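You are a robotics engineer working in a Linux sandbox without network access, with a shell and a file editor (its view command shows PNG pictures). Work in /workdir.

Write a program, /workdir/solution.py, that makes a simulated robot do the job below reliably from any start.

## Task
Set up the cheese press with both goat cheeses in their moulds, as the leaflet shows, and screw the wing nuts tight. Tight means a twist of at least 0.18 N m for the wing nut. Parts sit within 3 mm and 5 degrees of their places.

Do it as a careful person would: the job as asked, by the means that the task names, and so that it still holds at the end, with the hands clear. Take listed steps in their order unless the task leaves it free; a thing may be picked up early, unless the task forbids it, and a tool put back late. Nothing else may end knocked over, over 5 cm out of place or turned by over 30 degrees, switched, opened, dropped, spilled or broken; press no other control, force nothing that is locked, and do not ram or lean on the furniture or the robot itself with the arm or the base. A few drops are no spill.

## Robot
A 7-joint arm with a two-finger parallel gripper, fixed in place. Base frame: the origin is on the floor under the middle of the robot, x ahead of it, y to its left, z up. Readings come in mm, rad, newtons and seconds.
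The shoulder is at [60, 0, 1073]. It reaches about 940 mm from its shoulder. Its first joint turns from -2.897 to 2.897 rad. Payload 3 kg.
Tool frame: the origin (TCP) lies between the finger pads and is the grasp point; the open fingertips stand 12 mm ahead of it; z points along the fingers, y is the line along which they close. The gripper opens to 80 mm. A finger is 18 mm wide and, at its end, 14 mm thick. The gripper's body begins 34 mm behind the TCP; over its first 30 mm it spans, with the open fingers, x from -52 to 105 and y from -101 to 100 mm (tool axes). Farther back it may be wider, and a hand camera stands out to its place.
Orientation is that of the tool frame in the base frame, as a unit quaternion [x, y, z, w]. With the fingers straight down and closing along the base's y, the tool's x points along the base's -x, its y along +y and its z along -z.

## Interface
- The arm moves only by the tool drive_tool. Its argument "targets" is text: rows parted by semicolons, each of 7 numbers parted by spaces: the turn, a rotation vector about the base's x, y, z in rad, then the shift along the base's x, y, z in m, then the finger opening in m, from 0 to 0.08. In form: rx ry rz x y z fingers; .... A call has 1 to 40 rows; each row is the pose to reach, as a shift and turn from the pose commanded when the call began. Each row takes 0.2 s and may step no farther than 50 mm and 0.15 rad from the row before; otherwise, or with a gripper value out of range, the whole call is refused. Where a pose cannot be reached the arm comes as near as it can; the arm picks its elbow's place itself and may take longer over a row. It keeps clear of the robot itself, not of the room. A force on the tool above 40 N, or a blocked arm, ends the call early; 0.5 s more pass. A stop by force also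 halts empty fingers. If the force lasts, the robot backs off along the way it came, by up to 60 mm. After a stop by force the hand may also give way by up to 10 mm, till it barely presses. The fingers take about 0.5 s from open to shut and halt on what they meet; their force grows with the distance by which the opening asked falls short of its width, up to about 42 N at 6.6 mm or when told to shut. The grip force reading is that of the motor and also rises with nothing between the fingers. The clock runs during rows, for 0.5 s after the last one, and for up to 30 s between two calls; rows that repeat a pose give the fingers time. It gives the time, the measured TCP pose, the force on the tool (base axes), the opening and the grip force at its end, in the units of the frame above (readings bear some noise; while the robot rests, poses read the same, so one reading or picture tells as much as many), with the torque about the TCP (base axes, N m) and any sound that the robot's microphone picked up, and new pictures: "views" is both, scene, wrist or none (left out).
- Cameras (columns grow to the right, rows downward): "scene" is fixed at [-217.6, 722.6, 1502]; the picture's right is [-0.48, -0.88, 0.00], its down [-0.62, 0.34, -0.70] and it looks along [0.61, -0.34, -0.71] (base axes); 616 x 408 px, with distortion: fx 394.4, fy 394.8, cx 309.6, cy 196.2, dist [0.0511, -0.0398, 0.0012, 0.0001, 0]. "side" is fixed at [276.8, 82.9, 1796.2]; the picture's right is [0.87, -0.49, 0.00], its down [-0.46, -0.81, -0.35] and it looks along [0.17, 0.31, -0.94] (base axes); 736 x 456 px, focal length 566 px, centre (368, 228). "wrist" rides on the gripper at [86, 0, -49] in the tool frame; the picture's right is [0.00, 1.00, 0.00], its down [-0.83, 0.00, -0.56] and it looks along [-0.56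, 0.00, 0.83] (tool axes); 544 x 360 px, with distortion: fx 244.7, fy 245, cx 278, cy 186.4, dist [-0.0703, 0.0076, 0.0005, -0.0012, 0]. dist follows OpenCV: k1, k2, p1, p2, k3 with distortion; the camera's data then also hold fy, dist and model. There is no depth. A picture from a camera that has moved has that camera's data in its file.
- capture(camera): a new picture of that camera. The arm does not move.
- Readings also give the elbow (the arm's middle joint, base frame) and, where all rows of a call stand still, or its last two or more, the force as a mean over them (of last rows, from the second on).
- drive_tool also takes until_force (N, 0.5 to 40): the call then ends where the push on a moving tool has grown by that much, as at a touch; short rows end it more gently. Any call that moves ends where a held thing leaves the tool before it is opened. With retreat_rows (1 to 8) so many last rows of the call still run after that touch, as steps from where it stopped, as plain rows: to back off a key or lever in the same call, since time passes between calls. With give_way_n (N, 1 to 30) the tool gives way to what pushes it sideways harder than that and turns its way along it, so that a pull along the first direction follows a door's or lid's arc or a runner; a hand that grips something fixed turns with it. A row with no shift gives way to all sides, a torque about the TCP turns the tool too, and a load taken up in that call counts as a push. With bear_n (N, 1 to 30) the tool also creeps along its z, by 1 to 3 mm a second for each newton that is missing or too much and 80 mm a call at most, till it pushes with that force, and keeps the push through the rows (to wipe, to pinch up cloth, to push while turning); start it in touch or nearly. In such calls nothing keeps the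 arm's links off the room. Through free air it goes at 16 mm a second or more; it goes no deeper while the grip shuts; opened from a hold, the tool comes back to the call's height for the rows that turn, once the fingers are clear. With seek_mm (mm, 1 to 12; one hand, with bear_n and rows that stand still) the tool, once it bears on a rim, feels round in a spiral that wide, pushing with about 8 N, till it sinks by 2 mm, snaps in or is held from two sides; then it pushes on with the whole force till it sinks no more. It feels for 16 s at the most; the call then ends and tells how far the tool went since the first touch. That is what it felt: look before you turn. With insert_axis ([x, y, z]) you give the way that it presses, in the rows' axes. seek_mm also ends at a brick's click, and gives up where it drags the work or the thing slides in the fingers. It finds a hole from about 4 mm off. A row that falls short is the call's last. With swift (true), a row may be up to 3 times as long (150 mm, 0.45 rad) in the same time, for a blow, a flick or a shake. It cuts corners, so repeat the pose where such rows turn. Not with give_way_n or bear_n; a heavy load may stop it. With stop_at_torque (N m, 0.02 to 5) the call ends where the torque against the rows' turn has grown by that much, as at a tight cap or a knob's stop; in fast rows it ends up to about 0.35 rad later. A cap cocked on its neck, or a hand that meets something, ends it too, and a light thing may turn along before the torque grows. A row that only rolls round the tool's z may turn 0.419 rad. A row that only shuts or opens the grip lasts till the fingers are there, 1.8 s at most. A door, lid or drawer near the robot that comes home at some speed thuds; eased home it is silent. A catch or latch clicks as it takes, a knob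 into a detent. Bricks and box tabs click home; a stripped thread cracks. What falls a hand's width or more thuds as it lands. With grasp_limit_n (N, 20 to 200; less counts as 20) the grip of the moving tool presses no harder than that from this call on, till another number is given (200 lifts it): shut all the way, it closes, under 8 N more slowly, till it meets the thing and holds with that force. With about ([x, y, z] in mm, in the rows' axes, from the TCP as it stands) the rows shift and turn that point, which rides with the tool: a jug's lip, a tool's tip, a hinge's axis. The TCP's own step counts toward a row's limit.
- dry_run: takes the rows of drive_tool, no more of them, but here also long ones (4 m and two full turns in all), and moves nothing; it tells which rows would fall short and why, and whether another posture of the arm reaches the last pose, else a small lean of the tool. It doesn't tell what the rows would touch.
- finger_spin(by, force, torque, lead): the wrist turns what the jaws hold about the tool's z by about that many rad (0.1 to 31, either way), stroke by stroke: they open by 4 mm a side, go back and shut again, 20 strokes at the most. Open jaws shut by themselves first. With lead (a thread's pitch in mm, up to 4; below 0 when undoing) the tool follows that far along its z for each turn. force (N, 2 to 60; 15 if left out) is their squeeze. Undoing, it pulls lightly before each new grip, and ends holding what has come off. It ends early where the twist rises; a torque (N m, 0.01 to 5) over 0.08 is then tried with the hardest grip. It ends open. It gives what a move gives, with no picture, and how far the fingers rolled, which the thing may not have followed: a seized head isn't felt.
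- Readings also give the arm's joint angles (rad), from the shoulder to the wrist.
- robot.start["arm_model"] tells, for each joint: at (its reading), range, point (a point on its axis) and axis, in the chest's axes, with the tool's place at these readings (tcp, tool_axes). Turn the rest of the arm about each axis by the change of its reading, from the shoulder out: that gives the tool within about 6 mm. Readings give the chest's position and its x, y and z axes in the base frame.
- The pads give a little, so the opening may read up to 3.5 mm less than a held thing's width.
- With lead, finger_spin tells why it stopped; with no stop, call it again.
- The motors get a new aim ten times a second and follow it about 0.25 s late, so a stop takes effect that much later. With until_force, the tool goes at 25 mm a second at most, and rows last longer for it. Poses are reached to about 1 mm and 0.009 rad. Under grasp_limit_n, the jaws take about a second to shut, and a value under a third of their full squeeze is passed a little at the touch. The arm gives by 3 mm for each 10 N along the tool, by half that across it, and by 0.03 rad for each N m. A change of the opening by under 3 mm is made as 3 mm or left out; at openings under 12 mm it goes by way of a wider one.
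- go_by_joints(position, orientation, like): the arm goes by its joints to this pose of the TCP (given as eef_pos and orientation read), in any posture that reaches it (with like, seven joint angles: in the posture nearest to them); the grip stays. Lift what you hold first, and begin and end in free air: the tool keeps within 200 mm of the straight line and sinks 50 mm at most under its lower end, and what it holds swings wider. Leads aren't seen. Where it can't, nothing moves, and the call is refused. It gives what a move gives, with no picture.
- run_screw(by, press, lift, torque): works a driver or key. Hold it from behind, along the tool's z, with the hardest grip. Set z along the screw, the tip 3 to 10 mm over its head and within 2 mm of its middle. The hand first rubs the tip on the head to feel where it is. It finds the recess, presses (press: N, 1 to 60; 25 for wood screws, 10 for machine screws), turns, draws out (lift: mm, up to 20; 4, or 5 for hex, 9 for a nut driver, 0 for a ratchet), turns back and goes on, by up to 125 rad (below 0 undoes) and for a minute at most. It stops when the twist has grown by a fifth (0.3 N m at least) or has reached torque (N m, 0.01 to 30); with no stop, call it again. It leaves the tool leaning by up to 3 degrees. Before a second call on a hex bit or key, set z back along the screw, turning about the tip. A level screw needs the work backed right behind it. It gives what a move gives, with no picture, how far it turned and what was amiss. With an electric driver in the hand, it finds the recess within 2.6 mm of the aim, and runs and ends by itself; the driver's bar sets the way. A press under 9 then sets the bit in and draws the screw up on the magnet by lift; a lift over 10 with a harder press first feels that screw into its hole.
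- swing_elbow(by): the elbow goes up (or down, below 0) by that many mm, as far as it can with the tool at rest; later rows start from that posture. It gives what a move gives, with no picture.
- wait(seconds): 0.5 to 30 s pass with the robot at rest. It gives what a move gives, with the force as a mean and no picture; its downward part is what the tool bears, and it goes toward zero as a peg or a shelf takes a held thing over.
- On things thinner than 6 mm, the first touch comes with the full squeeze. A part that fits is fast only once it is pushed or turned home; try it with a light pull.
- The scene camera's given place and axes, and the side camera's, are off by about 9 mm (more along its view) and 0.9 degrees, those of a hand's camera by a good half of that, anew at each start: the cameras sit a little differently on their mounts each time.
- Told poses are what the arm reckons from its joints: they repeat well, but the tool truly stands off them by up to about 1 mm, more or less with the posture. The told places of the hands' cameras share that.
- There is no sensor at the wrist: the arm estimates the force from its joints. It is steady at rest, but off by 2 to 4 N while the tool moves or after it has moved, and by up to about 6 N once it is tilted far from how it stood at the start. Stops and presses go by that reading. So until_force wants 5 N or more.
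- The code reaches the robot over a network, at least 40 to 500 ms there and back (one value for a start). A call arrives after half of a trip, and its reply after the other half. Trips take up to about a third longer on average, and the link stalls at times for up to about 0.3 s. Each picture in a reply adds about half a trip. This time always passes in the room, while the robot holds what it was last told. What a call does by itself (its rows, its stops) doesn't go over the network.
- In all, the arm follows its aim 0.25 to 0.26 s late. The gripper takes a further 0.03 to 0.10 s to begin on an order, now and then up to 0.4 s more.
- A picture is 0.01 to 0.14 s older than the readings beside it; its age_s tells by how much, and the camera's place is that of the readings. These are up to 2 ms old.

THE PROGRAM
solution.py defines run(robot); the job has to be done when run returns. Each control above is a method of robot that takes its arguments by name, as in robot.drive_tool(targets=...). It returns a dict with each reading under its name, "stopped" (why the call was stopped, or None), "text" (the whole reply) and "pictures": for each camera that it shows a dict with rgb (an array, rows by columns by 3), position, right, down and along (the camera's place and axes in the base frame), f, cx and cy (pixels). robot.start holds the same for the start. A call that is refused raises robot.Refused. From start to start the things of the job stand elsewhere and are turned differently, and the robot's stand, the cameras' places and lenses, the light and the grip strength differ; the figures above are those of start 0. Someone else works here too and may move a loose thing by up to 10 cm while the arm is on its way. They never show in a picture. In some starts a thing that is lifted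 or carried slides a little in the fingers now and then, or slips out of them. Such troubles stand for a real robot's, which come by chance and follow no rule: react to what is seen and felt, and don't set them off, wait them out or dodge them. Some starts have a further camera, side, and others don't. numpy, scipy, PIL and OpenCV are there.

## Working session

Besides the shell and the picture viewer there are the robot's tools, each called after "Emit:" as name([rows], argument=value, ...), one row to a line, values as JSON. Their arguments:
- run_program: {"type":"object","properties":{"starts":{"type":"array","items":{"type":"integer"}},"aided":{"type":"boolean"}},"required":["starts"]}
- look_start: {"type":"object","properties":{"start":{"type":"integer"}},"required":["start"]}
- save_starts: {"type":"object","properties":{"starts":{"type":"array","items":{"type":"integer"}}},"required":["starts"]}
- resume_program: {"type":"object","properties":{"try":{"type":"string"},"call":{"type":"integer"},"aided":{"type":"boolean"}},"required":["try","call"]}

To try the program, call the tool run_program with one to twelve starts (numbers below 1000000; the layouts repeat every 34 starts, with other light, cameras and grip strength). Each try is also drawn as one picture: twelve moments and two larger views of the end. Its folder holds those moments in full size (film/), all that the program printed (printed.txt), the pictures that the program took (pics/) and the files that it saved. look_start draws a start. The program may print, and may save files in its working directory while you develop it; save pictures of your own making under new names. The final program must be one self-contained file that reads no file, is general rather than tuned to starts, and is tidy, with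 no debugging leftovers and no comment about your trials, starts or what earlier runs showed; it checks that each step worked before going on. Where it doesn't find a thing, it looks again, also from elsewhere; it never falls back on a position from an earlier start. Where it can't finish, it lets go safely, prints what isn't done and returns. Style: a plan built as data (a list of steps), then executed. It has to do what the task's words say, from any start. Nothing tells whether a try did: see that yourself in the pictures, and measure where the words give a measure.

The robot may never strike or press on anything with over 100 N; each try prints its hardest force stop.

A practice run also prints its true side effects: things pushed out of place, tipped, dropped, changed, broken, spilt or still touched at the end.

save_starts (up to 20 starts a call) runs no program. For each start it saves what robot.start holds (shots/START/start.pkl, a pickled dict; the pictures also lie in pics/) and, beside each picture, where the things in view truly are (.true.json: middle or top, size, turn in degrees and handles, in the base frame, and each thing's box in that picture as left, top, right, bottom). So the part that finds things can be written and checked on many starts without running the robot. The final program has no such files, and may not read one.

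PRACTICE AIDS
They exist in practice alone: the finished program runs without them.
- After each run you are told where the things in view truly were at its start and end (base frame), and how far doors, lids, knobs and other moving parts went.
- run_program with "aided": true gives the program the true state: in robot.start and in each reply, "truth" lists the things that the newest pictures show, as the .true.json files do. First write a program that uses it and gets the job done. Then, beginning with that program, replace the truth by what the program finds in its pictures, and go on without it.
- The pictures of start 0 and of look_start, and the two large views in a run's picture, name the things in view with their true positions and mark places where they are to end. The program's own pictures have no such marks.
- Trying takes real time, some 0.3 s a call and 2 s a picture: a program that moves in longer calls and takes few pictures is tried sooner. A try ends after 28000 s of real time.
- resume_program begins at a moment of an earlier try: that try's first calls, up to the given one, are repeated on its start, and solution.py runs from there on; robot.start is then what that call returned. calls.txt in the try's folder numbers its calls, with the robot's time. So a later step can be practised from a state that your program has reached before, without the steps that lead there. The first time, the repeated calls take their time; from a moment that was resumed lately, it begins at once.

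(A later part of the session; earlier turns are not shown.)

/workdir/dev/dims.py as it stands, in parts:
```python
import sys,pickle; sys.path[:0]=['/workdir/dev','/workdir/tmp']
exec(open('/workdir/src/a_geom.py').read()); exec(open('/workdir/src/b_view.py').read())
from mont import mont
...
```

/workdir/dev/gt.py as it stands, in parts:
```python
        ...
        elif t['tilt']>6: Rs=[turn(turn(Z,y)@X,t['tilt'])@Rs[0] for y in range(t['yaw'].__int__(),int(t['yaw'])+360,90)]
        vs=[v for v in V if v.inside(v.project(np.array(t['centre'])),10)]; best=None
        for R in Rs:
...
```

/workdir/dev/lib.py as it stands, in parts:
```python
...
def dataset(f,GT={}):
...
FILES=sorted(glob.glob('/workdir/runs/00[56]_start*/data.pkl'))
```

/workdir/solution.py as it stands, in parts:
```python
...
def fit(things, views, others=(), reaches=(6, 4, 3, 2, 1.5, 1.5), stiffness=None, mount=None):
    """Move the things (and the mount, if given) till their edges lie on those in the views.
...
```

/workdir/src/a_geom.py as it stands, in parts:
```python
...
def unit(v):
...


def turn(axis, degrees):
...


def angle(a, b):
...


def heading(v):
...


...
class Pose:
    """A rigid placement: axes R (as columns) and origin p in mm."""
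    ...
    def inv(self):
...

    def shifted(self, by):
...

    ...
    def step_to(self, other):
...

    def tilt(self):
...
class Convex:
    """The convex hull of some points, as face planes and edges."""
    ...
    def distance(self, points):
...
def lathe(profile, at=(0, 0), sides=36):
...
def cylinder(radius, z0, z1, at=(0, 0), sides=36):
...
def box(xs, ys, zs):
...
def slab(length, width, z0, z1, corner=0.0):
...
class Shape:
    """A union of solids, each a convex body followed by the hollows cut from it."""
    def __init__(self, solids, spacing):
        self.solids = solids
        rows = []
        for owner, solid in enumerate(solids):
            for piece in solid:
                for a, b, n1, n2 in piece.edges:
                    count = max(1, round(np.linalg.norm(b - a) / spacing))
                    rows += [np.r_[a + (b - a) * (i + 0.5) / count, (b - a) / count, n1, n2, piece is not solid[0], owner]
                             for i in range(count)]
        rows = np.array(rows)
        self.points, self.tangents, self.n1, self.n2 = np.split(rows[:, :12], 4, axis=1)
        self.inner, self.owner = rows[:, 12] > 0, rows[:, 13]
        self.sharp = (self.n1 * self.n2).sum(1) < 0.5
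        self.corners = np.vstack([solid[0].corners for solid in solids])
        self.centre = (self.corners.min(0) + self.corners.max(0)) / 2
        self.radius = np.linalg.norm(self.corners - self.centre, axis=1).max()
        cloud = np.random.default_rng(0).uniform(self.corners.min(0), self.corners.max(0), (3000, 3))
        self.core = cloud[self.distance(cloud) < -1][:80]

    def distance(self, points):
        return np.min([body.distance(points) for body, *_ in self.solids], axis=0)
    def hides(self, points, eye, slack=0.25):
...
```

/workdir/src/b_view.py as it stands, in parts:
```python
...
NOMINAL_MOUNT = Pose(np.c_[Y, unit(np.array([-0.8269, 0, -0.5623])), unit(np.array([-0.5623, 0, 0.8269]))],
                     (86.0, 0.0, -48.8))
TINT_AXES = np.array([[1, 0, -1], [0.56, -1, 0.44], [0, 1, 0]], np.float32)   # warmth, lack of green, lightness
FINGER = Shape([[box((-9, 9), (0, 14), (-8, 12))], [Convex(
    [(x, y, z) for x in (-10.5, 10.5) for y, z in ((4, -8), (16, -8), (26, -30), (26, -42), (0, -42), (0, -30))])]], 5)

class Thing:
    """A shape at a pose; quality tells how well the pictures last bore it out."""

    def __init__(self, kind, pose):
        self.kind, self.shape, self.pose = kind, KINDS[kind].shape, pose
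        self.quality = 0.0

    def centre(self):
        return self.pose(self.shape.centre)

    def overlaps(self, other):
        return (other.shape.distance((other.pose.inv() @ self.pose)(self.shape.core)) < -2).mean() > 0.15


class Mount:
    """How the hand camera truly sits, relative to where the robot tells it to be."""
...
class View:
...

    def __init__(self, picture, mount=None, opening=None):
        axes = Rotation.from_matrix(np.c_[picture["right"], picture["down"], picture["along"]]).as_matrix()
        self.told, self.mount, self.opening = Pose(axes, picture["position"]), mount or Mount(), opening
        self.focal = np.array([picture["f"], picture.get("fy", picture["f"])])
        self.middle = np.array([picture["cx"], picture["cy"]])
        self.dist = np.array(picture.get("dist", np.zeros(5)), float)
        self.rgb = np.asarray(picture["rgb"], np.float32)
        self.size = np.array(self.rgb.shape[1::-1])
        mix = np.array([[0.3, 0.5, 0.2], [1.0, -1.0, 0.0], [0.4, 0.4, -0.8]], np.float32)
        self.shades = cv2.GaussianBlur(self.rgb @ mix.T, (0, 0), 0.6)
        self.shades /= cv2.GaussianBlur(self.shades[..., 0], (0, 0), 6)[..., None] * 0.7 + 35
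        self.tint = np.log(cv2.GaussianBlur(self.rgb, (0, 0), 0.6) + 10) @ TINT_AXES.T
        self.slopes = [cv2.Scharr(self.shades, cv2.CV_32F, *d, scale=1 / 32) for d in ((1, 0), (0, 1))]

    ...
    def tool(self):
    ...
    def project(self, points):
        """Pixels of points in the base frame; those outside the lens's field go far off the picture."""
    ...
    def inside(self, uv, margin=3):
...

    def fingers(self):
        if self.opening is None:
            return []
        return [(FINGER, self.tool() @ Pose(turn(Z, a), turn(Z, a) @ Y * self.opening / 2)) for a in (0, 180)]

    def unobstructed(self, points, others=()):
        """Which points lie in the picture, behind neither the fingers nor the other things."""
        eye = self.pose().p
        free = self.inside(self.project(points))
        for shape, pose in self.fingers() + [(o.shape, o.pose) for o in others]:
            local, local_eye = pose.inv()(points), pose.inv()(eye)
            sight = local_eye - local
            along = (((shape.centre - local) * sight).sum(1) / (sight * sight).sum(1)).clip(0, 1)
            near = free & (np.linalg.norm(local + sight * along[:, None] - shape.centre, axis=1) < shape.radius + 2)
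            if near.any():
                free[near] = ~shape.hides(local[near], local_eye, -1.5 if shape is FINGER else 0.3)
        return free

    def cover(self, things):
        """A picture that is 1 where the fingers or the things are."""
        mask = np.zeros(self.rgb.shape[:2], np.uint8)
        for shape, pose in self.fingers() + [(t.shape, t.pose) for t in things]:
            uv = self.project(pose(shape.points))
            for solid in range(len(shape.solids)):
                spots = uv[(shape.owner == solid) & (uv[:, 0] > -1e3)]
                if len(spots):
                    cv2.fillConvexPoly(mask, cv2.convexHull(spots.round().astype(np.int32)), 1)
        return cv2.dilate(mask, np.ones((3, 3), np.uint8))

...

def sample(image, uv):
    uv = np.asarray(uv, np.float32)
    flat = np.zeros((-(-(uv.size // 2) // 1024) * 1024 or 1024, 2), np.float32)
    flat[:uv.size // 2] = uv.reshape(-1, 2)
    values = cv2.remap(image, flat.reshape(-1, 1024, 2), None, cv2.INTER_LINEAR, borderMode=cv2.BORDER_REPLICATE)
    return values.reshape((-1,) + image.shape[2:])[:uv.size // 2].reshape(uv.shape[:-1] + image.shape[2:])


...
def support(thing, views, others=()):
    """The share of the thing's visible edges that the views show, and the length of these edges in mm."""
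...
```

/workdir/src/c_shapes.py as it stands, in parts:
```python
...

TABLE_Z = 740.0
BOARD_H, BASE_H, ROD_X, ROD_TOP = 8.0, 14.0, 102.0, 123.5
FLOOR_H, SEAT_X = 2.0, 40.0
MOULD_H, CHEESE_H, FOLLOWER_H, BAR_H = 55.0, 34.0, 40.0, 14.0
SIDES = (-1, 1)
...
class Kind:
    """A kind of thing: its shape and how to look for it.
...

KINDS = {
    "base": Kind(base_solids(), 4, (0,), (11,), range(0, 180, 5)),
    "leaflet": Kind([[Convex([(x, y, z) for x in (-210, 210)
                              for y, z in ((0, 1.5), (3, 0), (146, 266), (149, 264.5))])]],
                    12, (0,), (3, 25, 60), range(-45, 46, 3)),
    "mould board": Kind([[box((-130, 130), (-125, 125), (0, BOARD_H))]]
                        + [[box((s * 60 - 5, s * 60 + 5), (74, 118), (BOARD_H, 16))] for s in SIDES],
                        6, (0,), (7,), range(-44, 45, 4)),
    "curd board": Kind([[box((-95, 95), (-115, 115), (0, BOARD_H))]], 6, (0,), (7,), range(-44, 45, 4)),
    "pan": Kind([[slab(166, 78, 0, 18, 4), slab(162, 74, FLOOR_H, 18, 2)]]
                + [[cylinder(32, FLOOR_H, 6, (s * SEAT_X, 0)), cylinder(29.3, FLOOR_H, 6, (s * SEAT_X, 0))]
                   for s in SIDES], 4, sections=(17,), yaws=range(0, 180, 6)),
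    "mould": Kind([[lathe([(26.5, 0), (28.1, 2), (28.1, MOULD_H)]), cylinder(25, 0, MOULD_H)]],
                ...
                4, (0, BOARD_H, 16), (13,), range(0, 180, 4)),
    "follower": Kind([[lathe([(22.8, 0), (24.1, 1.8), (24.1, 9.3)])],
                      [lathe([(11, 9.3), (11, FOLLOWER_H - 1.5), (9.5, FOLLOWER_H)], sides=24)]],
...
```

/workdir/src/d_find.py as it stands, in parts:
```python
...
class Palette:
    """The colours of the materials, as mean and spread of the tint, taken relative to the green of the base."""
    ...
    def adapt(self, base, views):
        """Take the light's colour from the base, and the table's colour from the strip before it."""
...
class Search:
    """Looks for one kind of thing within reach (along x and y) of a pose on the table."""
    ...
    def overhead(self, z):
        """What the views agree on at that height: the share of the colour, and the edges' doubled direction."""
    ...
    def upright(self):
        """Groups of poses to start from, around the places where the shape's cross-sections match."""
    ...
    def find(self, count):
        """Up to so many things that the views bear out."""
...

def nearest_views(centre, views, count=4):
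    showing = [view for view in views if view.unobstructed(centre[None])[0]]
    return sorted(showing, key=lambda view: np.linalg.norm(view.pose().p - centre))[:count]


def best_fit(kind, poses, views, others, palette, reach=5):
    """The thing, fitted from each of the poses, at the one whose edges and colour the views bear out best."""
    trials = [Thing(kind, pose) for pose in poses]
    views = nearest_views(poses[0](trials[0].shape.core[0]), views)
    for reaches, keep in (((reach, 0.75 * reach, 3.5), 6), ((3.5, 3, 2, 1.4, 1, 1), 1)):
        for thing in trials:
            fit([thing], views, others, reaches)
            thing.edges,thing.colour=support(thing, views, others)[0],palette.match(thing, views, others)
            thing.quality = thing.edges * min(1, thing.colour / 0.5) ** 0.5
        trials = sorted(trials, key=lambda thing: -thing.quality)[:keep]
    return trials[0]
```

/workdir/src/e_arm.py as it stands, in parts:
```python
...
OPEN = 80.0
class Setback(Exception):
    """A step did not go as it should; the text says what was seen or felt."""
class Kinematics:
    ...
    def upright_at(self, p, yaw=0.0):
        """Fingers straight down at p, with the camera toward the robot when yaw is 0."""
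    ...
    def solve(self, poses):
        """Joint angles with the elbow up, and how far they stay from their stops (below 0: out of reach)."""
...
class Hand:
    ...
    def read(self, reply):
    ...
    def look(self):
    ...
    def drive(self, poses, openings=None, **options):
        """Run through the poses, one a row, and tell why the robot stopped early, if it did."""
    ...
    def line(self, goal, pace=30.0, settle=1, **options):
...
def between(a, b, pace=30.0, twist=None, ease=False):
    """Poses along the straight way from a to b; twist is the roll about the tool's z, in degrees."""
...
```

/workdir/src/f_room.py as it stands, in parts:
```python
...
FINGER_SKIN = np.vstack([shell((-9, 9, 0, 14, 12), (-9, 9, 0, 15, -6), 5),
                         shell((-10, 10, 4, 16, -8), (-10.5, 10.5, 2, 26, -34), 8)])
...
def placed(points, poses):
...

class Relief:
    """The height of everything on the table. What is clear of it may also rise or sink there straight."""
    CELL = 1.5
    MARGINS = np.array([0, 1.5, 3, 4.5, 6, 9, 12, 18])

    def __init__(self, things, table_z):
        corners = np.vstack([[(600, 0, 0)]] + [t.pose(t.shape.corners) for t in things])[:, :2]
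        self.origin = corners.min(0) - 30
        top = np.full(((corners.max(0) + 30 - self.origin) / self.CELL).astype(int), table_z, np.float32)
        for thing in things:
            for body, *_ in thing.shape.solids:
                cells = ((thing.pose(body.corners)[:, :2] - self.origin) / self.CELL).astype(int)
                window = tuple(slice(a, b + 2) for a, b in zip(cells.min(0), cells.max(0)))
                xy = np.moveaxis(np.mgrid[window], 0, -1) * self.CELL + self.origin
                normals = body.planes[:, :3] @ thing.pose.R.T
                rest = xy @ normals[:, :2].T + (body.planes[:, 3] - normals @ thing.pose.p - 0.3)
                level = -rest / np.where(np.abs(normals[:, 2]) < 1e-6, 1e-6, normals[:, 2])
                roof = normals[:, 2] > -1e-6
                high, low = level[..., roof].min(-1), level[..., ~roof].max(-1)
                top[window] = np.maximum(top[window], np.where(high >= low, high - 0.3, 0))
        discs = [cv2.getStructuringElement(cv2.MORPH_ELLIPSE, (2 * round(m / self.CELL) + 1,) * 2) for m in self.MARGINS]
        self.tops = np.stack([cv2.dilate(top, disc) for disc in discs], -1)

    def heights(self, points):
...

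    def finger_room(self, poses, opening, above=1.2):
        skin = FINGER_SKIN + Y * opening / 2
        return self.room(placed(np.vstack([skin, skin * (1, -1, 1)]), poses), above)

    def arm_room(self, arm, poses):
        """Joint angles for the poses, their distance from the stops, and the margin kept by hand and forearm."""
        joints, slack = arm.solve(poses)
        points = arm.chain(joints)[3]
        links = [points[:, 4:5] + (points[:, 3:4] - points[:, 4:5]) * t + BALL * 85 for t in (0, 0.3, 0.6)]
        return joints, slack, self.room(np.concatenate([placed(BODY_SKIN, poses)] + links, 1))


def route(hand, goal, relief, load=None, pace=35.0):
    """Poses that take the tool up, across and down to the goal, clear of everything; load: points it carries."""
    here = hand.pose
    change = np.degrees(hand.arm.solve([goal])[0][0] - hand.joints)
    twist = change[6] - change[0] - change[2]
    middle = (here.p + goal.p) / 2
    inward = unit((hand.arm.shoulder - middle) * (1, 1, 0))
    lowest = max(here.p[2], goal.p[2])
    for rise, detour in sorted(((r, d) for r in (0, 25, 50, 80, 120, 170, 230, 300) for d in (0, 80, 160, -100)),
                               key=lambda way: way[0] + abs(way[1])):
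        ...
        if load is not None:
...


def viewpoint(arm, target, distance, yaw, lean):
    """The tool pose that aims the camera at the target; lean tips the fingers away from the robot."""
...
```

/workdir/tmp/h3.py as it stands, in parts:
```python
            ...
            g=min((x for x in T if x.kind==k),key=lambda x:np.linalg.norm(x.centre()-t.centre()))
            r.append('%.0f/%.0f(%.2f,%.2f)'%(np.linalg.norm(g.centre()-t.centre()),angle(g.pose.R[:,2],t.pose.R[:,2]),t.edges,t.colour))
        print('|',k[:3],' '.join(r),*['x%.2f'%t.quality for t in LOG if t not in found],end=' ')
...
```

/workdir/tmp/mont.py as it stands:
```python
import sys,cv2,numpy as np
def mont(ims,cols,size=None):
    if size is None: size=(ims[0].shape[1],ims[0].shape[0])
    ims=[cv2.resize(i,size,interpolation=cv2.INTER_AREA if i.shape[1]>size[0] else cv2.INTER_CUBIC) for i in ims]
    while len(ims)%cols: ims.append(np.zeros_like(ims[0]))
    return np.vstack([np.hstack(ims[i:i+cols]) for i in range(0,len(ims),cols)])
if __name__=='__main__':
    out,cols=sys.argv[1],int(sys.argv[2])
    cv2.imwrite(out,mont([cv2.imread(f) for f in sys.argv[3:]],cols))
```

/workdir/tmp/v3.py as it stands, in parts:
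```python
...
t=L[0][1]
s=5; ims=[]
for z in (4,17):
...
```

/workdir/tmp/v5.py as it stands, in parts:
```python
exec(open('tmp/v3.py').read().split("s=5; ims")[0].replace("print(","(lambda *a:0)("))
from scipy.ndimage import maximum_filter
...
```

```bash
cd /workdir && cat > tmp/v6.py <<'E'
exec(open('tmp/v3.py').read().split("s=5; ims")[0].replace("print(","(lambda *a:0)("))
p1=t.pose
def mk(sx=42,ro=31.6,h=10,r0=29,r1=31,fz=2,rimz=18,wall=2):
    return Shape([[slab(166,78,0,rimz,4),slab(166-2*wall,78-2*wall,fz,rimz,2)]]+[[cylinder(ro,fz,h,(s*sx,0)),lathe([(r0,fz),(r1,h)],(s*sx,0))] for s in SIDES],4)
par=dict(sx=42,ro=31.6,h=10,r0=29,r1=31,fz=2)
def sc(p):
    t=Thing('pan',p1); t.shape=mk(**p); fit([t],V,reaches=(1.5,1,1)); return support(t,V)[0],t
best=sc(par)[0]; print(best)
for it in range(3):
    for k in par:
        for d in(-1,-.5,-.25,.25,.5,1):
            q=dict(par); q[k]+=d
            if q['r1']>q['ro']-.1: continue
            s=sc(q)[0]
            if s>best+.001: best,par=s,q
    print('%.3f'%best,par,p0.step_to(sc(par)[1].pose))
E
python3 tmp/v6.py
```

```text
0.7131385699538826
0.755 {'sx': 42, 'ro': 31.1, 'h': 10, 'r0': 30.25, 'r1': 31, 'fz': 2.75} [ 0.002 -0.141 -0.007  1.569  0.273 -0.575]
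0.756 {'sx': 42, 'ro': 31.1, 'h': 10, 'r0': 30.5, 'r1': 31, 'fz': 2.75} [ 0.002 -0.141 -0.007  1.564  0.283 -0.567]
0.756 {'sx': 42, 'ro': 31.1, 'h': 10, 'r0': 30.5, 'r1': 31, 'fz': 2.75} [ 0.002 -0.141 -0.007  1.564  0.283 -0.567]
```

```bash
cd /workdir && python3 - <<'E'
s=open('src/c_shapes.py').read()
s=s.replace("FLOOR_H, SEAT_X = 2.0, 40.0","FLOOR_H, SEAT_X = 2.7, 42.0")
s=s.replace('''[[cylinder(32, FLOOR_H, 6, (s * SEAT_X, 0)), cylinder(29.3, FLOOR_H, 6, (s * SEAT_X, 0))]
''','''[[cylinder(31.2, FLOOR_H, 10, (s * SEAT_X, 0)), lathe([(30.2, FLOOR_H), (30.9, 10)], (s * SEAT_X, 0))]
''')
open('src/c_shapes.py','w').write(s)

s=open('src/a_geom.py').read()
s=s.replace('''        self.core = cloud[self.distance(cloud) < -1][:80]
''','''        self.core = cloud[self.distance(cloud) < -1][:80]
        self.skin = self.points[~self.inner]
''')
open('src/a_geom.py','w').write(s)

s=open('src/f_room.py').read()
a=s.index("        for thing in things:\n            for body"); b=s.index("        discs =")
s=s[:a]+'''        for thing in things:
            for body, *hollows in thing.shape.solids:
                cells = ((thing.pose(body.corners)[:, :2] - self.origin) / self.CELL).astype(int)
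                window = tuple(slice(a, b + 2) for a, b in zip(cells.min(0), cells.max(0)))
                xy = np.moveaxis(np.mgrid[window], 0, -1) * self.CELL + self.origin
                low, high = column(body, thing.pose, xy, 0.3)
                for hollow in hollows:
                    floor, roof = column(hollow, thing.pose, xy, 0.3)
                    high = np.where((roof >= high - 0.01) & (hollow.distance(
                        thing.pose.inv()(np.dstack([xy, high - 3]))) < -0.5), floor, high)
                top[window] = np.maximum(top[window], np.where(high > low, high - 0.3, 0))
'''+s[b:]
s=s.replace('''class Relief:''','''def column(body, pose, xy, grow):
    """The heights at which upright lines through xy enter and leave a convex body."""
    normals = body.planes[:, :3] @ pose.R.T
    rest = xy @ normals[:, :2].T + (body.planes[:, 3] - normals @ pose.p - grow)
    level = -rest / np.where(np.abs(normals[:, 2]) < 1e-6, 1e-6, normals[:, 2])
    roof = normals[:, 2] > -1e-6
    return level[..., ~roof].max(-1), level[..., roof].min(-1)


def finger_points(poses, opening):
    skin = FINGER_SKIN + Y * opening / 2
    return placed(np.vstack([skin, skin * (1, -1, 1)]), poses)


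class Relief:''')
a=s.index("    def finger_room"); b=s.index("    def arm_room")
s=s[:a]+'''    def finger_room(self, poses, opening, above=1.0):
        return self.room(finger_points(poses, opening), above)

    def shortfall(self, points, margin=1):
        """For each set of points, how far it must rise to just touch the heights widened by MARGINS[margin]."""
        return (self.heights(points)[..., margin] - points[..., 2]).max(-1)

'''+s[b:]
s=s.replace('''        corners = np.vstack([[(600, 0, 0)]]''','''        self.table_z = table_z
        corners = np.vstack([[(600, 0, 0)]]''')
a=s.index("def route("); b=s.index("def viewpoint")
s=s[:a]+'''def route(hand, goal, relief, load=None, pace=38.0):
    """Poses that take the tool up, across and down to the goal, clear of everything; load: points it carries."""
    here = hand.pose
    change = np.degrees(hand.arm.solve([goal])[0][0] - hand.joints)
    twist = change[6] - change[0] - change[2]
    inward = unit((hand.arm.shoulder - (here.p + goal.p) / 2) * (1, 1, 0))
    lowest = max(here.p[2], goal.p[2])
    far = np.linalg.norm((goal.p - here.p)[:2]) > 100
    for rise, detour in sorted(((r, d) for r in (0, 15, 30, 50, 75, 100, 130, 170, 230, 300) for d in (0, 80, 160, -100)),
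                               key=lambda way: way[0] + abs(way[1])):
        top, over = (pose.shifted(Z * (lowest + rise - pose.p[2])) for pose in (here, goal))
        across = between(top, over, pace, twist, ease=True)
        bows = np.sin(np.linspace(0, np.pi, len(across) + 1)[1:]) * min(abs(detour), 8 * len(across)) * np.sign(detour)
        across = [pose.shifted(inward * bow) for pose, bow in zip(across, bows)]
        fine = [step for a, b in zip([top] + across, across) for step in between(a, b, 13)]
        points = finger_points(fine, hand.opening)
        if load is not None:
            points = np.concatenate([points, placed(load, fine)], 1)
        if relief.room(points).min() < 12 or (far and points[..., 2].min() < relief.table_z + LOOSE_HEIGHT):
            continue
        joints, slack, room = relief.arm_room(hand.arm, fine)
        if slack.min() > 0.02 and room.min() >= 12 and np.abs(np.diff(joints, axis=0)).max(initial=0) < 1:
            up = between(here, top, pace, ease=True) if top.p[2] - here.p[2] > 1 else []
            down = between(over, goal, pace, ease=True) if over.p[2] - goal.p[2] > 1 else []
            return up + across + down
    return None


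'''+s[b:]
open('src/f_room.py','w').write(s)
s=open('src/c_shapes.py').read()
s=s.replace("TABLE_Z = 740.0\n","TABLE_Z, LOOSE_HEIGHT, LEAFLET_H = 740.0, 70.0, 266.0\n").replace("(146, 266), (149, 264.5)","(146, LEAFLET_H), (149, LEAFLET_H - 1.5)")
open('src/c_shapes.py','w').write(s)
E
cat > src/g_bench.py <<'E'


# ---------------------------------------------------------------- what stands where

INVENTORY = {"leaflet": 1, "mould board": 1, "curd board": 1, "pan": 1, "mould": 2, "cheese": 2, "bar": 1,
             "follower": 2, "nut": 2}


class Bench:
    """The things on the table, kept up to date from the hand camera's pictures."""

    def __init__(self, hand):
        self.hand, self.arm, self.palette = hand, hand.arm, Palette()
        self.things, self.views, self.table_z = [], [], TABLE_Z
        self.base = None

    def of_kind(self, kind):
        return [t for t in self.things if t.kind == kind]

    def others(self, thing):
        return [t for t in self.things if t is not thing]

    def relief(self, without=None):
        return Relief(self.others(without), self.table_z)

    def ground(self, p):
        """A level pose on the table under p, turned as the press is."""
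        return Pose(turn(Z, heading(self.base.pose.R[:, 0])), (p[0], p[1], self.table_z))

    def go(self, goal, relief=None, load=None, opening=None):
        """Move to the goal and take a picture there."""
        self.hand.opening = self.hand.opening if opening is None else opening
        way = route(self.hand, goal, relief or self.relief(), load)
        if way is None:
            raise Setback("there is no clear way for the hand")
        stopped = self.hand.drive(way + [goal], views="wrist")
        if stopped:
            raise Setback(f"the hand was stopped on its way ({stopped})")
        self.views.append(self.hand.look())
        return self.views[-1]

    def look_at(self, target, distance, relief=None, unlike=(), subject=None):
        """Take a picture of the target, from about that far and from another side than the poses in unlike."""
        relief = relief or self.relief()
        poses = [viewpoint(self.arm, target, distance * k, yaw, lean) for k in (1, 1.25, 1.6, 2.1)
                 for yaw in range(-80, 190, 20) for lean in (-20, 0, 20, 40)]
        joints, slack, room = relief.arm_room(self.arm, poses)
        eyes = np.array([pose(NOMINAL_MOUNT.p) for pose in poses]) - target
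        costs = np.linalg.norm(eyes, axis=1) / distance * 2 + 0.25 * np.abs(joints - self.hand.joints).max(1)
        costs += 4 * (0.72 - unit(eyes)[:, 2]).clip(0)
        for pose in unlike:
            costs += 6 * (unit(eyes) @ unit(pose(NOMINAL_MOUNT.p) - target) - 0.7).clip(0)
        clear = (slack > 0.2) & (room >= 18) & (relief.finger_room(poses, OPEN, np.inf) >= 18)
        order = [i for i in np.argsort(costs) if clear[i]]
        if subject:
            points = subject.pose(subject.shape.core)
            shown = {i: unhidden(points, eyes[i] + target, self.others(subject)).mean() for i in order[:40]}
            order = sorted(shown, key=lambda i: costs[i] - 3 * shown[i])
        for i in order[:6]:
            if route(self.hand, poses[i], relief):
                return self.go(poses[i], relief, opening=OPEN)
        raise Setback("there is no place to look from")

    def overlook(self, zones, yaw, lean):
        """Take a picture of each zone from above everything."""
        ceiling = Relief([], self.table_z + LEAFLET_H)
        for zone in sorted(zones, key=lambda z: np.linalg.norm(z - self.hand.pose.p)):
            poses = [viewpoint(self.arm, zone, distance, yaw, lean) for distance in range(300, 640, 10)]
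            slack = self.arm.solve(poses)[1]
            high = [pose for pose, s in zip(poses, slack) if pose.p[2] > ceiling.table_z + 42 and s > 0.05]
            relief = self.relief() if self.of_kind("leaflet") else ceiling
            if high and route(self.hand, high[0], relief):
                self.go(high[0], relief, opening=OPEN)

    def find_base(self):
        ceiling = Relief([], TABLE_Z + LEAFLET_H)
        self.hand.line(self.hand.pose.shifted(Z * max(1100 - self.hand.pose.p[2], 1)))
        for azimuth, radius in ((15, 430), (-25, 480), (55, 480), (15, 620), (-70, 430), (100, 430)):
            spot = self.arm.shoulder * (1, 1, 0) + turn(Z, azimuth) @ X * radius
            self.go(self.arm.upright_at(spot + Z * 1130), ceiling)
            middle = Pose(turn(Z, azimuth), spot * 1.1 + Z * TABLE_Z)
            for base in Search("base", self.views[-2:], [], self.palette, middle, (380, 560)).find(1):
                away = base.pose.R[:, 1] @ (base.pose.p - self.arm.shoulder) > 0
                base.pose = Pose(turn(Z, heading(base.pose.R[:, 0]) + 180 * (not away)), (*base.pose.p[:2], TABLE_Z))
                return base
        raise Setback("the press's base is nowhere to be seen")

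    def survey(self):
        """Find the base, learn on it how the camera sits, and find everything else."""
        self.base = self.find_base()
        self.things = [self.base]
        zones = self.base.pose([(-290, 40, 0), (0, 40, 0), (270, 50, 0)])
        self.overlook(zones, 0, 0)
        self.overlook(zones, 140, 20)
        fit([self.base], self.views, reaches=(20, 16, 12, 9, 6, 4, 3, 2), mount=self.hand.mount)
        self.palette.adapt(self.base, self.views)
        self.complete(["leaflet"])
        far_views, close = list(self.views), []
        relief = Relief(self.things, self.table_z + (LOOSE_HEIGHT if self.of_kind("leaflet") else LEAFLET_H))
        for _ in range(3):
            close.append(self.look_at(self.base.pose(Z * 45), 210, relief, [view.tool() for view in close]))
        fit([self.base], self.views, reaches=(8, 6, 4, 3, 2, 2, 1.5, 1, 1), mount=self.hand.mount)
        if support(self.base, close)[0] < 0.45:
            raise Setback("the pictures of the base do not agree with one another")
        self.views = far_views
        self.complete(INVENTORY)

    def missing(self, kinds):
        return [kind for kind in kinds if len(self.of_kind(kind)) < INVENTORY[kind]]

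    def search(self, kinds, middle, reach):
        for kind in self.missing(kinds):
            search = Search(kind, self.views[-9:], self.things, self.palette, self.ground(middle), reach)
            self.things += search.find(INVENTORY[kind] - len(self.of_kind(kind)))

    def complete(self, kinds):
        """Search the pictures for what is missing of these kinds, and take more of them while anything is."""
        for zones, yaw, lean in (([], 0, 0), ([(-300, 60), (0, 90), (290, 70)], 70, 10),
                                 ([(-380, 150), (-330, -120), (0, -140), (330, -120), (380, 150)], -30, 10)):
            if self.missing(kinds):
                self.overlook([self.base.pose((u, v, 0)) for u, v in zones], yaw, lean)
                self.search(kinds, self.base.pose(Y * 40), (570, 330))

    def refit(self, thing, hold=3.0):
        """Fit a thing to the latest pictures, and tell how well the last one bears it out (None: it is not in it)."""
        others = self.others(thing)
        if support(thing, self.views[-1:], others)[1] < 2 * thing.shape.radius:
            return None
        trial = Thing(thing.kind, thing.pose)
        fit([trial], nearest_views(thing.centre(), self.views) or self.views[-1:], others, (3, 2, 1.4, 1, 1), hold)
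        share = support(trial, self.views[-1:], others)[0]
        if share > 0.35:
            thing.pose = trial.pose
        return share

    def refind(self, thing):
        """Look for a thing that is not where it was: nearby first, then everywhere."""
        print(f"The {thing.kind} is not where it was; looking for it.")
        self.things, self.views = self.others(thing), []
        centre, before = thing.centre(), list(self.things)
        relief = Relief(self.things, self.table_z + LOOSE_HEIGHT)
        for _ in range(2):
            self.look_at(centre, 270, relief, [view.tool() for view in self.views])
        self.search([thing.kind], centre, [140 + thing.shape.radius] * 2)
        self.complete([thing.kind])
        for found in self.things[len(before):]:
            return found
        raise Setback(f"the {thing.kind} is nowhere to be seen")
E
python3 - <<'E'
s=open('/workdir/src/b_view.py').read()
a=s.index("    def unobstructed"); b=s.index("    def cover")
s=s[:a]+'''    def unobstructed(self, points, others=()):
        """Which points lie in the picture, behind neither the fingers nor the other things."""
        return self.inside(self.project(points)) & unhidden(points, self.pose().p, self.fingers + list(others))

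'''+s[b:]
a=s.index("    def fingers"); b=s.index("    def unobstructed")
s=s[:a]+s[b:]
s=s.replace('''        self.told, self.mount, self.opening = Pose(axes, picture["position"]), mount or Mount(), opening
''','''        self.told, self.mount = Pose(axes, picture["position"]), mount
        self.fingers = [Thing("finger", self.tool() @ Pose(turn(Z, a)) @ Pose(p=Y * opening / 2)) for a in (0, 180)]
''').replace("picture, mount=None, opening=None","picture, mount, opening")
s=s.replace('''        for shape, pose in self.fingers() + [(t.shape, t.pose) for t in things]:
            uv = self.project(pose(shape.points))
            for solid in range(len(shape.solids)):
                spots = uv[(shape.owner == solid) & (uv[:, 0] > -1e3)]''','''        for thing in self.fingers + things:
            uv = self.project(thing.pose(thing.shape.points))
            for solid in range(len(thing.shape.solids)):
                spots = uv[(thing.shape.owner == solid) & (uv[:, 0] > -1e3)]''')
s=s.replace('''def sample(image''','''def unhidden(points, eye, things):
    """Which points show from the eye past the things."""
    free = np.ones(len(points), bool)
    sight = unit(eye - points)
    for thing in things:
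        offset = thing.centre() - points
        near = free & (np.linalg.norm(offset - sight * (offset * sight).sum(1, keepdims=True).clip(0), axis=1)
                       < thing.shape.radius + 2)
        if near.any():
            local = thing.pose.inv()
            free[near] = ~thing.shape.hides(local(points[near]), local(eye), -1.5 if thing.kind == "finger" else 0.3)
    return free


def sample(image''')
a=s.index("FINGER = Shape("); b=s.index("\n\nclass Thing")
s=s[:a]+s[b:]
open('/workdir/src/b_view.py','w').write(s)
s=open('/workdir/src/c_shapes.py').read()
s=s.replace('''KINDS = {
''','''KINDS = {
    "finger": Kind([[box((-9, 9), (0, 14), (-8, 12))],
                    [Convex([(x, y, z) for x in (-10.5, 10.5)
                             for y, z in ((4, -8), (16, -8), (26, -30), (26, -42), (0, -42), (0, -30))])]], 5),
''')
open('/workdir/src/c_shapes.py','w').write(s)
E
sed -i 's/\[v for v in V if/[v for v in V if/' dev/gt.py
export OMP_NUM_THREADS=1 OPENBLAS_NUM_THREADS=1; python3 tmp/h3.py 0 > tmp/o0 2>&1 & python3 tmp/h3.py 1 > tmp/o1 2>&1; wait; cat tmp/o0 tmp/o1 | sed -E 's/,[01]\.[0-9]+\)/)/g; s/\(0\./(./g; s/\| cur.*\| pan/| pan/; s/\| mou [^|]*\| che[^|]*//; s/\| fol[^|]*//'
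```

```text
4   0.74 [ 0.2  0.4 -0.4] | lea  x0.00 x0.21 x0.00 x0.00 x0.00 x0.18 | mou 0/0(.51) | pan 5/2(.62) | bar 1/0(.86) | nut 0/5(.72) 1/4(.60) 27.2s
11  0.73 [-0.  -0.   0.5] | lea 8/3(.95) | mou 1/0(.65) | pan 3/5(.60) | bar 1/1(.78) | nut 1/1(.70) 1/7(.70) 32.1s
18  0.77 [-0.   0.4 -0.5] | lea 7/3(.96) | mou 1/0(.53) | pan 2/1(.68) | bar 1/1(.91) | nut 1/1(.75) 0/1(.73) 22.6s
20  0.79 [0.  0.3 0.1] | lea 5/2(.95) | mou 1/0(.70) | pan 5/3(.69) | bar 1/0(.81) | nut 1/0(.76) 3/16(.57) 26.9s
29  0.77 [-0.2  0.7  0.2] | lea  x0.00 x0.00 x0.27 | mou 1/0(.66) | pan 9/8(.65) | bar 1/0(.74) | nut 1/1(.68) 1/1(.62) 29.6s
33  0.66 [-0.1  1.  -0.6] | lea 6/3(.90) | mou 0/0(.55) | pan 1/0(.61) | bar 2/3(.71) | nut 1/1(.73) 1/0(.66) 22.1s
8   0.63 [ 0.3  0.6 -0.2] | lea 7/2(.93) | mou 0/0(.56) | pan 4/3(.64) | bar 1/1(.84) | nut 1/1(.78) 1/0(.72) x0.23 x0.21 23.3s
6   0.74 [0.  0.5 0.2] | lea 7/3(.95) | mou 1/0(.50) | pan 5/4(.65) | bar 1/1(.90) | nut 1/3(.75) 2/1(.71) 23.6s
13  0.78 [0.2 0.  0.2] | lea 38/3(.45) x0.00 | mou 1/0(.52) | pan 2/3(.66) | bar 1/1(.88) | nut 1/2(.77) 1/2(.68) 23.8s
19  0.77 [ 0.2  0.2 -0.2] | lea 6/2(.95) | mou 20/0(.45) | pan 3/7(.65) | bar 1/2(.89) | nut 0/0(.73) 0/1(.73) 23.7s
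26  0.55 [ 0.1  0.6 -0.2] | lea 29/2(.42) x0.00 x0.32 x0.32 | mou 0/0(.52) | pan 2/5(.67) | bar 1/2(.88) | nut 1/2(.76) 0/1(.71) 20.0s
31  0.82 [ 0.3 -0.6  0.8] | lea  x0.00 x0.00 x0.20 x0.00 x0.00 x0.00 | mou 2/0(.56) | pan 3/3(.68) | bar 2/0(.91) | nut 1/1(.79) 1/0(.79) 21.5s
7   0.80 [-0.   0.5 -0.4] | lea 5/3(.92) | mou 0/0(.51) | pan 2/2(.69) | bar 1/1(.89) | nut 0/1(.71) 0/1(.71) 23.2s
9   0.64 [ 0.5 -0.2  0.1] | lea 8/3(.95) | mou 1/0(.46) | pan 3/1(.62) | bar 18/18(.57) | nut 2/3(.65) 2/3(.64) 27.9s
```

```bash
cd /workdir && cat > tmp/h4.py <<'E'
exec(open('/workdir/dev/lib.py').read())
ims=[]
for f in FILES:
    V,T,M=dataset(f); V=[V[i] for i in (0,1,2,3,7,8,9)]; B=[t for t in T if t.kind=='base'][0]; P=Palette(); P.adapt(B,V)
    mid=Pose(turn(Z,heading(B.pose.R[:,0])),(*B.pose((0,50,0))[:2],740)); L=[t for t in T if t.kind=='leaflet'][0]
    S=Search('leaflet',V,[B],P,mid,(560,320)); print(f[23:-9],end=' ')
    for g in list(S.upright())[:3]:
        r=L.pose.inv()@g[0]; print(r.p[:2].round(0),round(heading(r.R[:,0])),end=' | ')
    print()
    if f[23:-9] in('4','31'): ims+=[(np.flipud(x.T)*255).clip(0,255).astype(np.uint8) for z in(3,25,60) for x in S.overhead(z)[:1]]
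cv2.imwrite('tmp/m1.png',mont(ims,3,(560,320)))
E
python3 tmp/h4.py
```

```text
4 [3. 2.] -1 | [-212.  -51.] 17 | [ 30. 129.] -4 | 
6 [-1.  5.] 0 | [  3. -31.] 0 | [-3. 49.] -12 | 
11 [0. 3.] 0 | [-136.    4.] 0 | [ 10. -32.] 0 | 
13 [1. 2.] 0 | [  0. -31.] 0 | [-140.   36.] -27 | 
18 [2. 3.] 1 | [-72.  55.] -26 | [-113.   38.] -35 | 
19 [1. 2.] 1 | [ -6. -35.] 1 | [ 0. 50.] -14 | 
20 [-1.  3.] 0 | [  5. -30.] 0 | [ 35. -87.] 0 | 
26 [-0.  4.] -2 | [  2. -29.] -5 | [-4. 48.] -14 | 
29 [1. 3.] 0 | [ -2. -24.] -3 | [-16. -90.] 0 | 
31 [3. 4.] 0 | [87.  3.] 0 | [ 41. 131.] 0 | 
33 [-1.  2.] 1 | [-121.  -33.] 1 | [-139.  -33.] 1 | 
7 [1. 3.] 0 | [86.  3.] 0 | [  1. -33.] 0 | 
8 [1. 3.] 1 | [-141.   29.] -26 | [-127.   66.] -23 | 
9 [1. 4.] 0 | [  3. -32.] 0 | [-139.  -30.] 18 | 
```

View /workdir/tmp/m1.png

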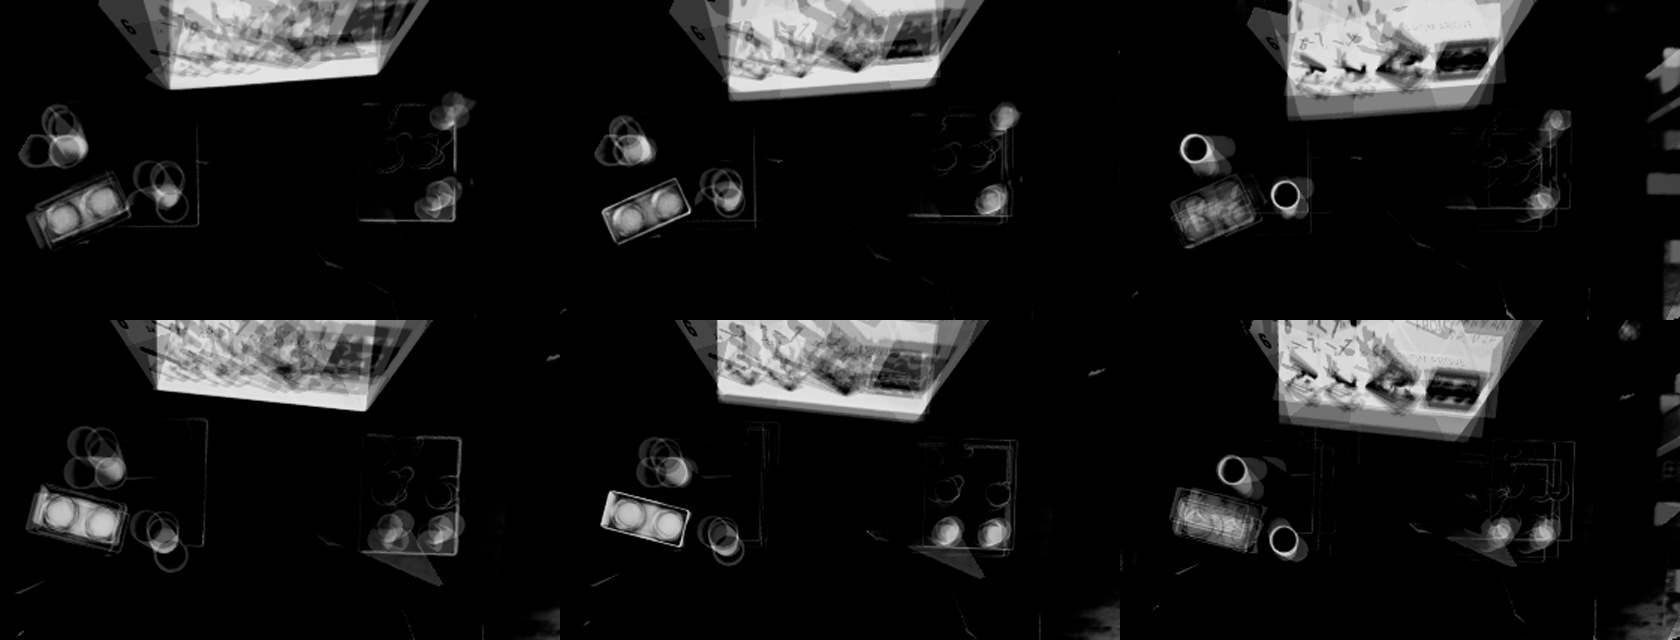

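```bash
cd /workdir && python3 - <<'E'
s=open('src/d_find.py').read()
a=s.index("def nearest_views"); b=s.index("def best_fit")
s=s[:a]+'''def best_views(thing, views, count=5):
    """The views that show most of the thing, from nearest."""
    points = thing.pose(thing.shape.core)
    worth = [v.unobstructed(points).mean() / np.linalg.norm(v.pose().p - thing.centre()) for v in views]
    return [views[i] for i in np.argsort(worth)[::-1][:count] if worth[i] > 0.25 * max(worth)]


'''+s[b:]
s=s.replace("nearest_views(poses[0](trials[0].shape.core[0]), views)","best_views(trials[0], views)")
open('src/d_find.py','w').write(s)
s=open('src/g_bench.py').read()
s=s.replace("nearest_views(thing.centre(), self.views) or self.views[-1:]","best_views(thing, self.views)")
open('src/g_bench.py','w').write(s)
s=open('tmp/h3.py').read()
s=s.replace("r.append('%.0f/%.0f(","tt=min((x[4] for x in pickle.load(open('tmp/gt.pkl','rb'))[f][1] if x[0]==k),key=lambda x:np.linalg.norm(x['centre']-t.centre()))\n            r.append('%.0f/%.0f(").replace("np.linalg.norm(g.centre()-t.centre()),angle(g.pose.R[:,2],t.pose.R[:,2])","np.linalg.norm(tt['centre']-t.centre()),t.pose.tilt()-tt['tilt']")
open('tmp/h3.py','w').write(s)
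E
export OMP_NUM_THREADS=1 OPENBLAS_NUM_THREADS=1; python3 tmp/h3.py 0 > tmp/o0 2>&1 & python3 tmp/h3.py 1 > tmp/o1 2>&1; wait; cat tmp/o0 tmp/o1 | sed -E 's/,[01]\.[0-9]+\)/)/g; s/\(0\./(./g; s/\| cur.*\| pan/| pan/; s/\| mou [^|]*\| che[^|]*//; s/\| fol[^|]*//'
```

```text
4   0.74 [ 0.2  0.4 -0.4] | lea 23/0(.88) | mou 2/0(.51) | pan 4/3(.60) | bar 2/1(.85) | nut 2/1(.69) 2/-3(.60) 28.9s
11  0.73 [-0.  -0.   0.5] | lea 21/0(.89) | mou 3/0(.66) | pan 3/3(.60) | bar 3/-1(.76) | nut 2/3(.69) 1/0(.69) 24.7s
18  0.77 [-0.   0.4 -0.5] | lea 21/0(.91) | mou 0/0(.53) | pan 3/1(.67) | bar 1/2(.90) | nut 0/0(.75) 1/1(.72) 24.7s
20  0.79 [0.  0.3 0.1] | lea 21/0(.92) | mou 1/0(.70) | pan 5/-3(.68) | bar 2/-1(.83) | nut 1/-0(.76) 3/11(.58) 23.9s
29  0.77 [-0.2  0.7  0.2] | lea 19/0(.88) | mou 3/0(.65) | pan 9/-0(.64) | bar 3/1(.75) | nut 3/-1(.68) 3/1(.61) 23.9s
33  0.66 [-0.1  1.  -0.6] | lea 21/0(.88) | mou 1/0(.55) | pan 2/1(.61) | bar 2/-3(.58) | nut 1/-0(.72) 2/-1(.64) 31.0s
8   0.63 [ 0.3  0.6 -0.2] | lea 21/0(.89) | mou 2/0(.57) | pan 6/-1(.63) | bar 4/-0(.83) | nut 2/0(.78) 4/1(.71) x0.22 x0.22 41.3s
6   0.74 [0.  0.5 0.2] | lea 20/0(.91) | mou 1/0(.50) | pan 5/-3(.66) | bar 2/2(.90) | nut 1/-3(.74) 1/1(.70) 31.4s
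13  0.78 [0.2 0.  0.2] | lea 20/0(.89) | mou 1/0(.51) | pan 2/7(.63) | bar 2/1(.87) | nut 1/0(.74) 2/2(.67) 27.0s
19  0.77 [ 0.2  0.2 -0.2] | lea 22/0(.91) | mou 21/0(.45) | pan 4/7(.64) | bar 1/3(.88) | nut 1/-0(.72) 3/-0(.72) 31.6s
26  0.55 [ 0.1  0.6 -0.2] | lea 21/0(.89) | mou 2/0(.52) | pan 5/-0(.67) | bar 3/3(.88) | nut 2/-1(.74) 3/1(.70) 23.9s
31  0.82 [ 0.3 -0.6  0.8] | lea 21/0(.91) | mou 1/0(.54) | pan 2/2(.68) | bar 1/1(.92) | nut 1/-0(.77) 1/0(.76) 26.2s
7   0.80 [-0.   0.5 -0.4] | lea 22/0(.90) | mou 1/0(.51) | pan 2/2(.67) | bar 2/0(.88) | nut 1/0(.72) 2/-1(.69) 31.9s
9   0.64 [ 0.5 -0.2  0.1] | lea 21/0(.86) | mou 1/0(.46) | pan 4/1(.59) | bar 2/1(.69) | nut 1/0(.65) 2/0(.64) 25.7s
```

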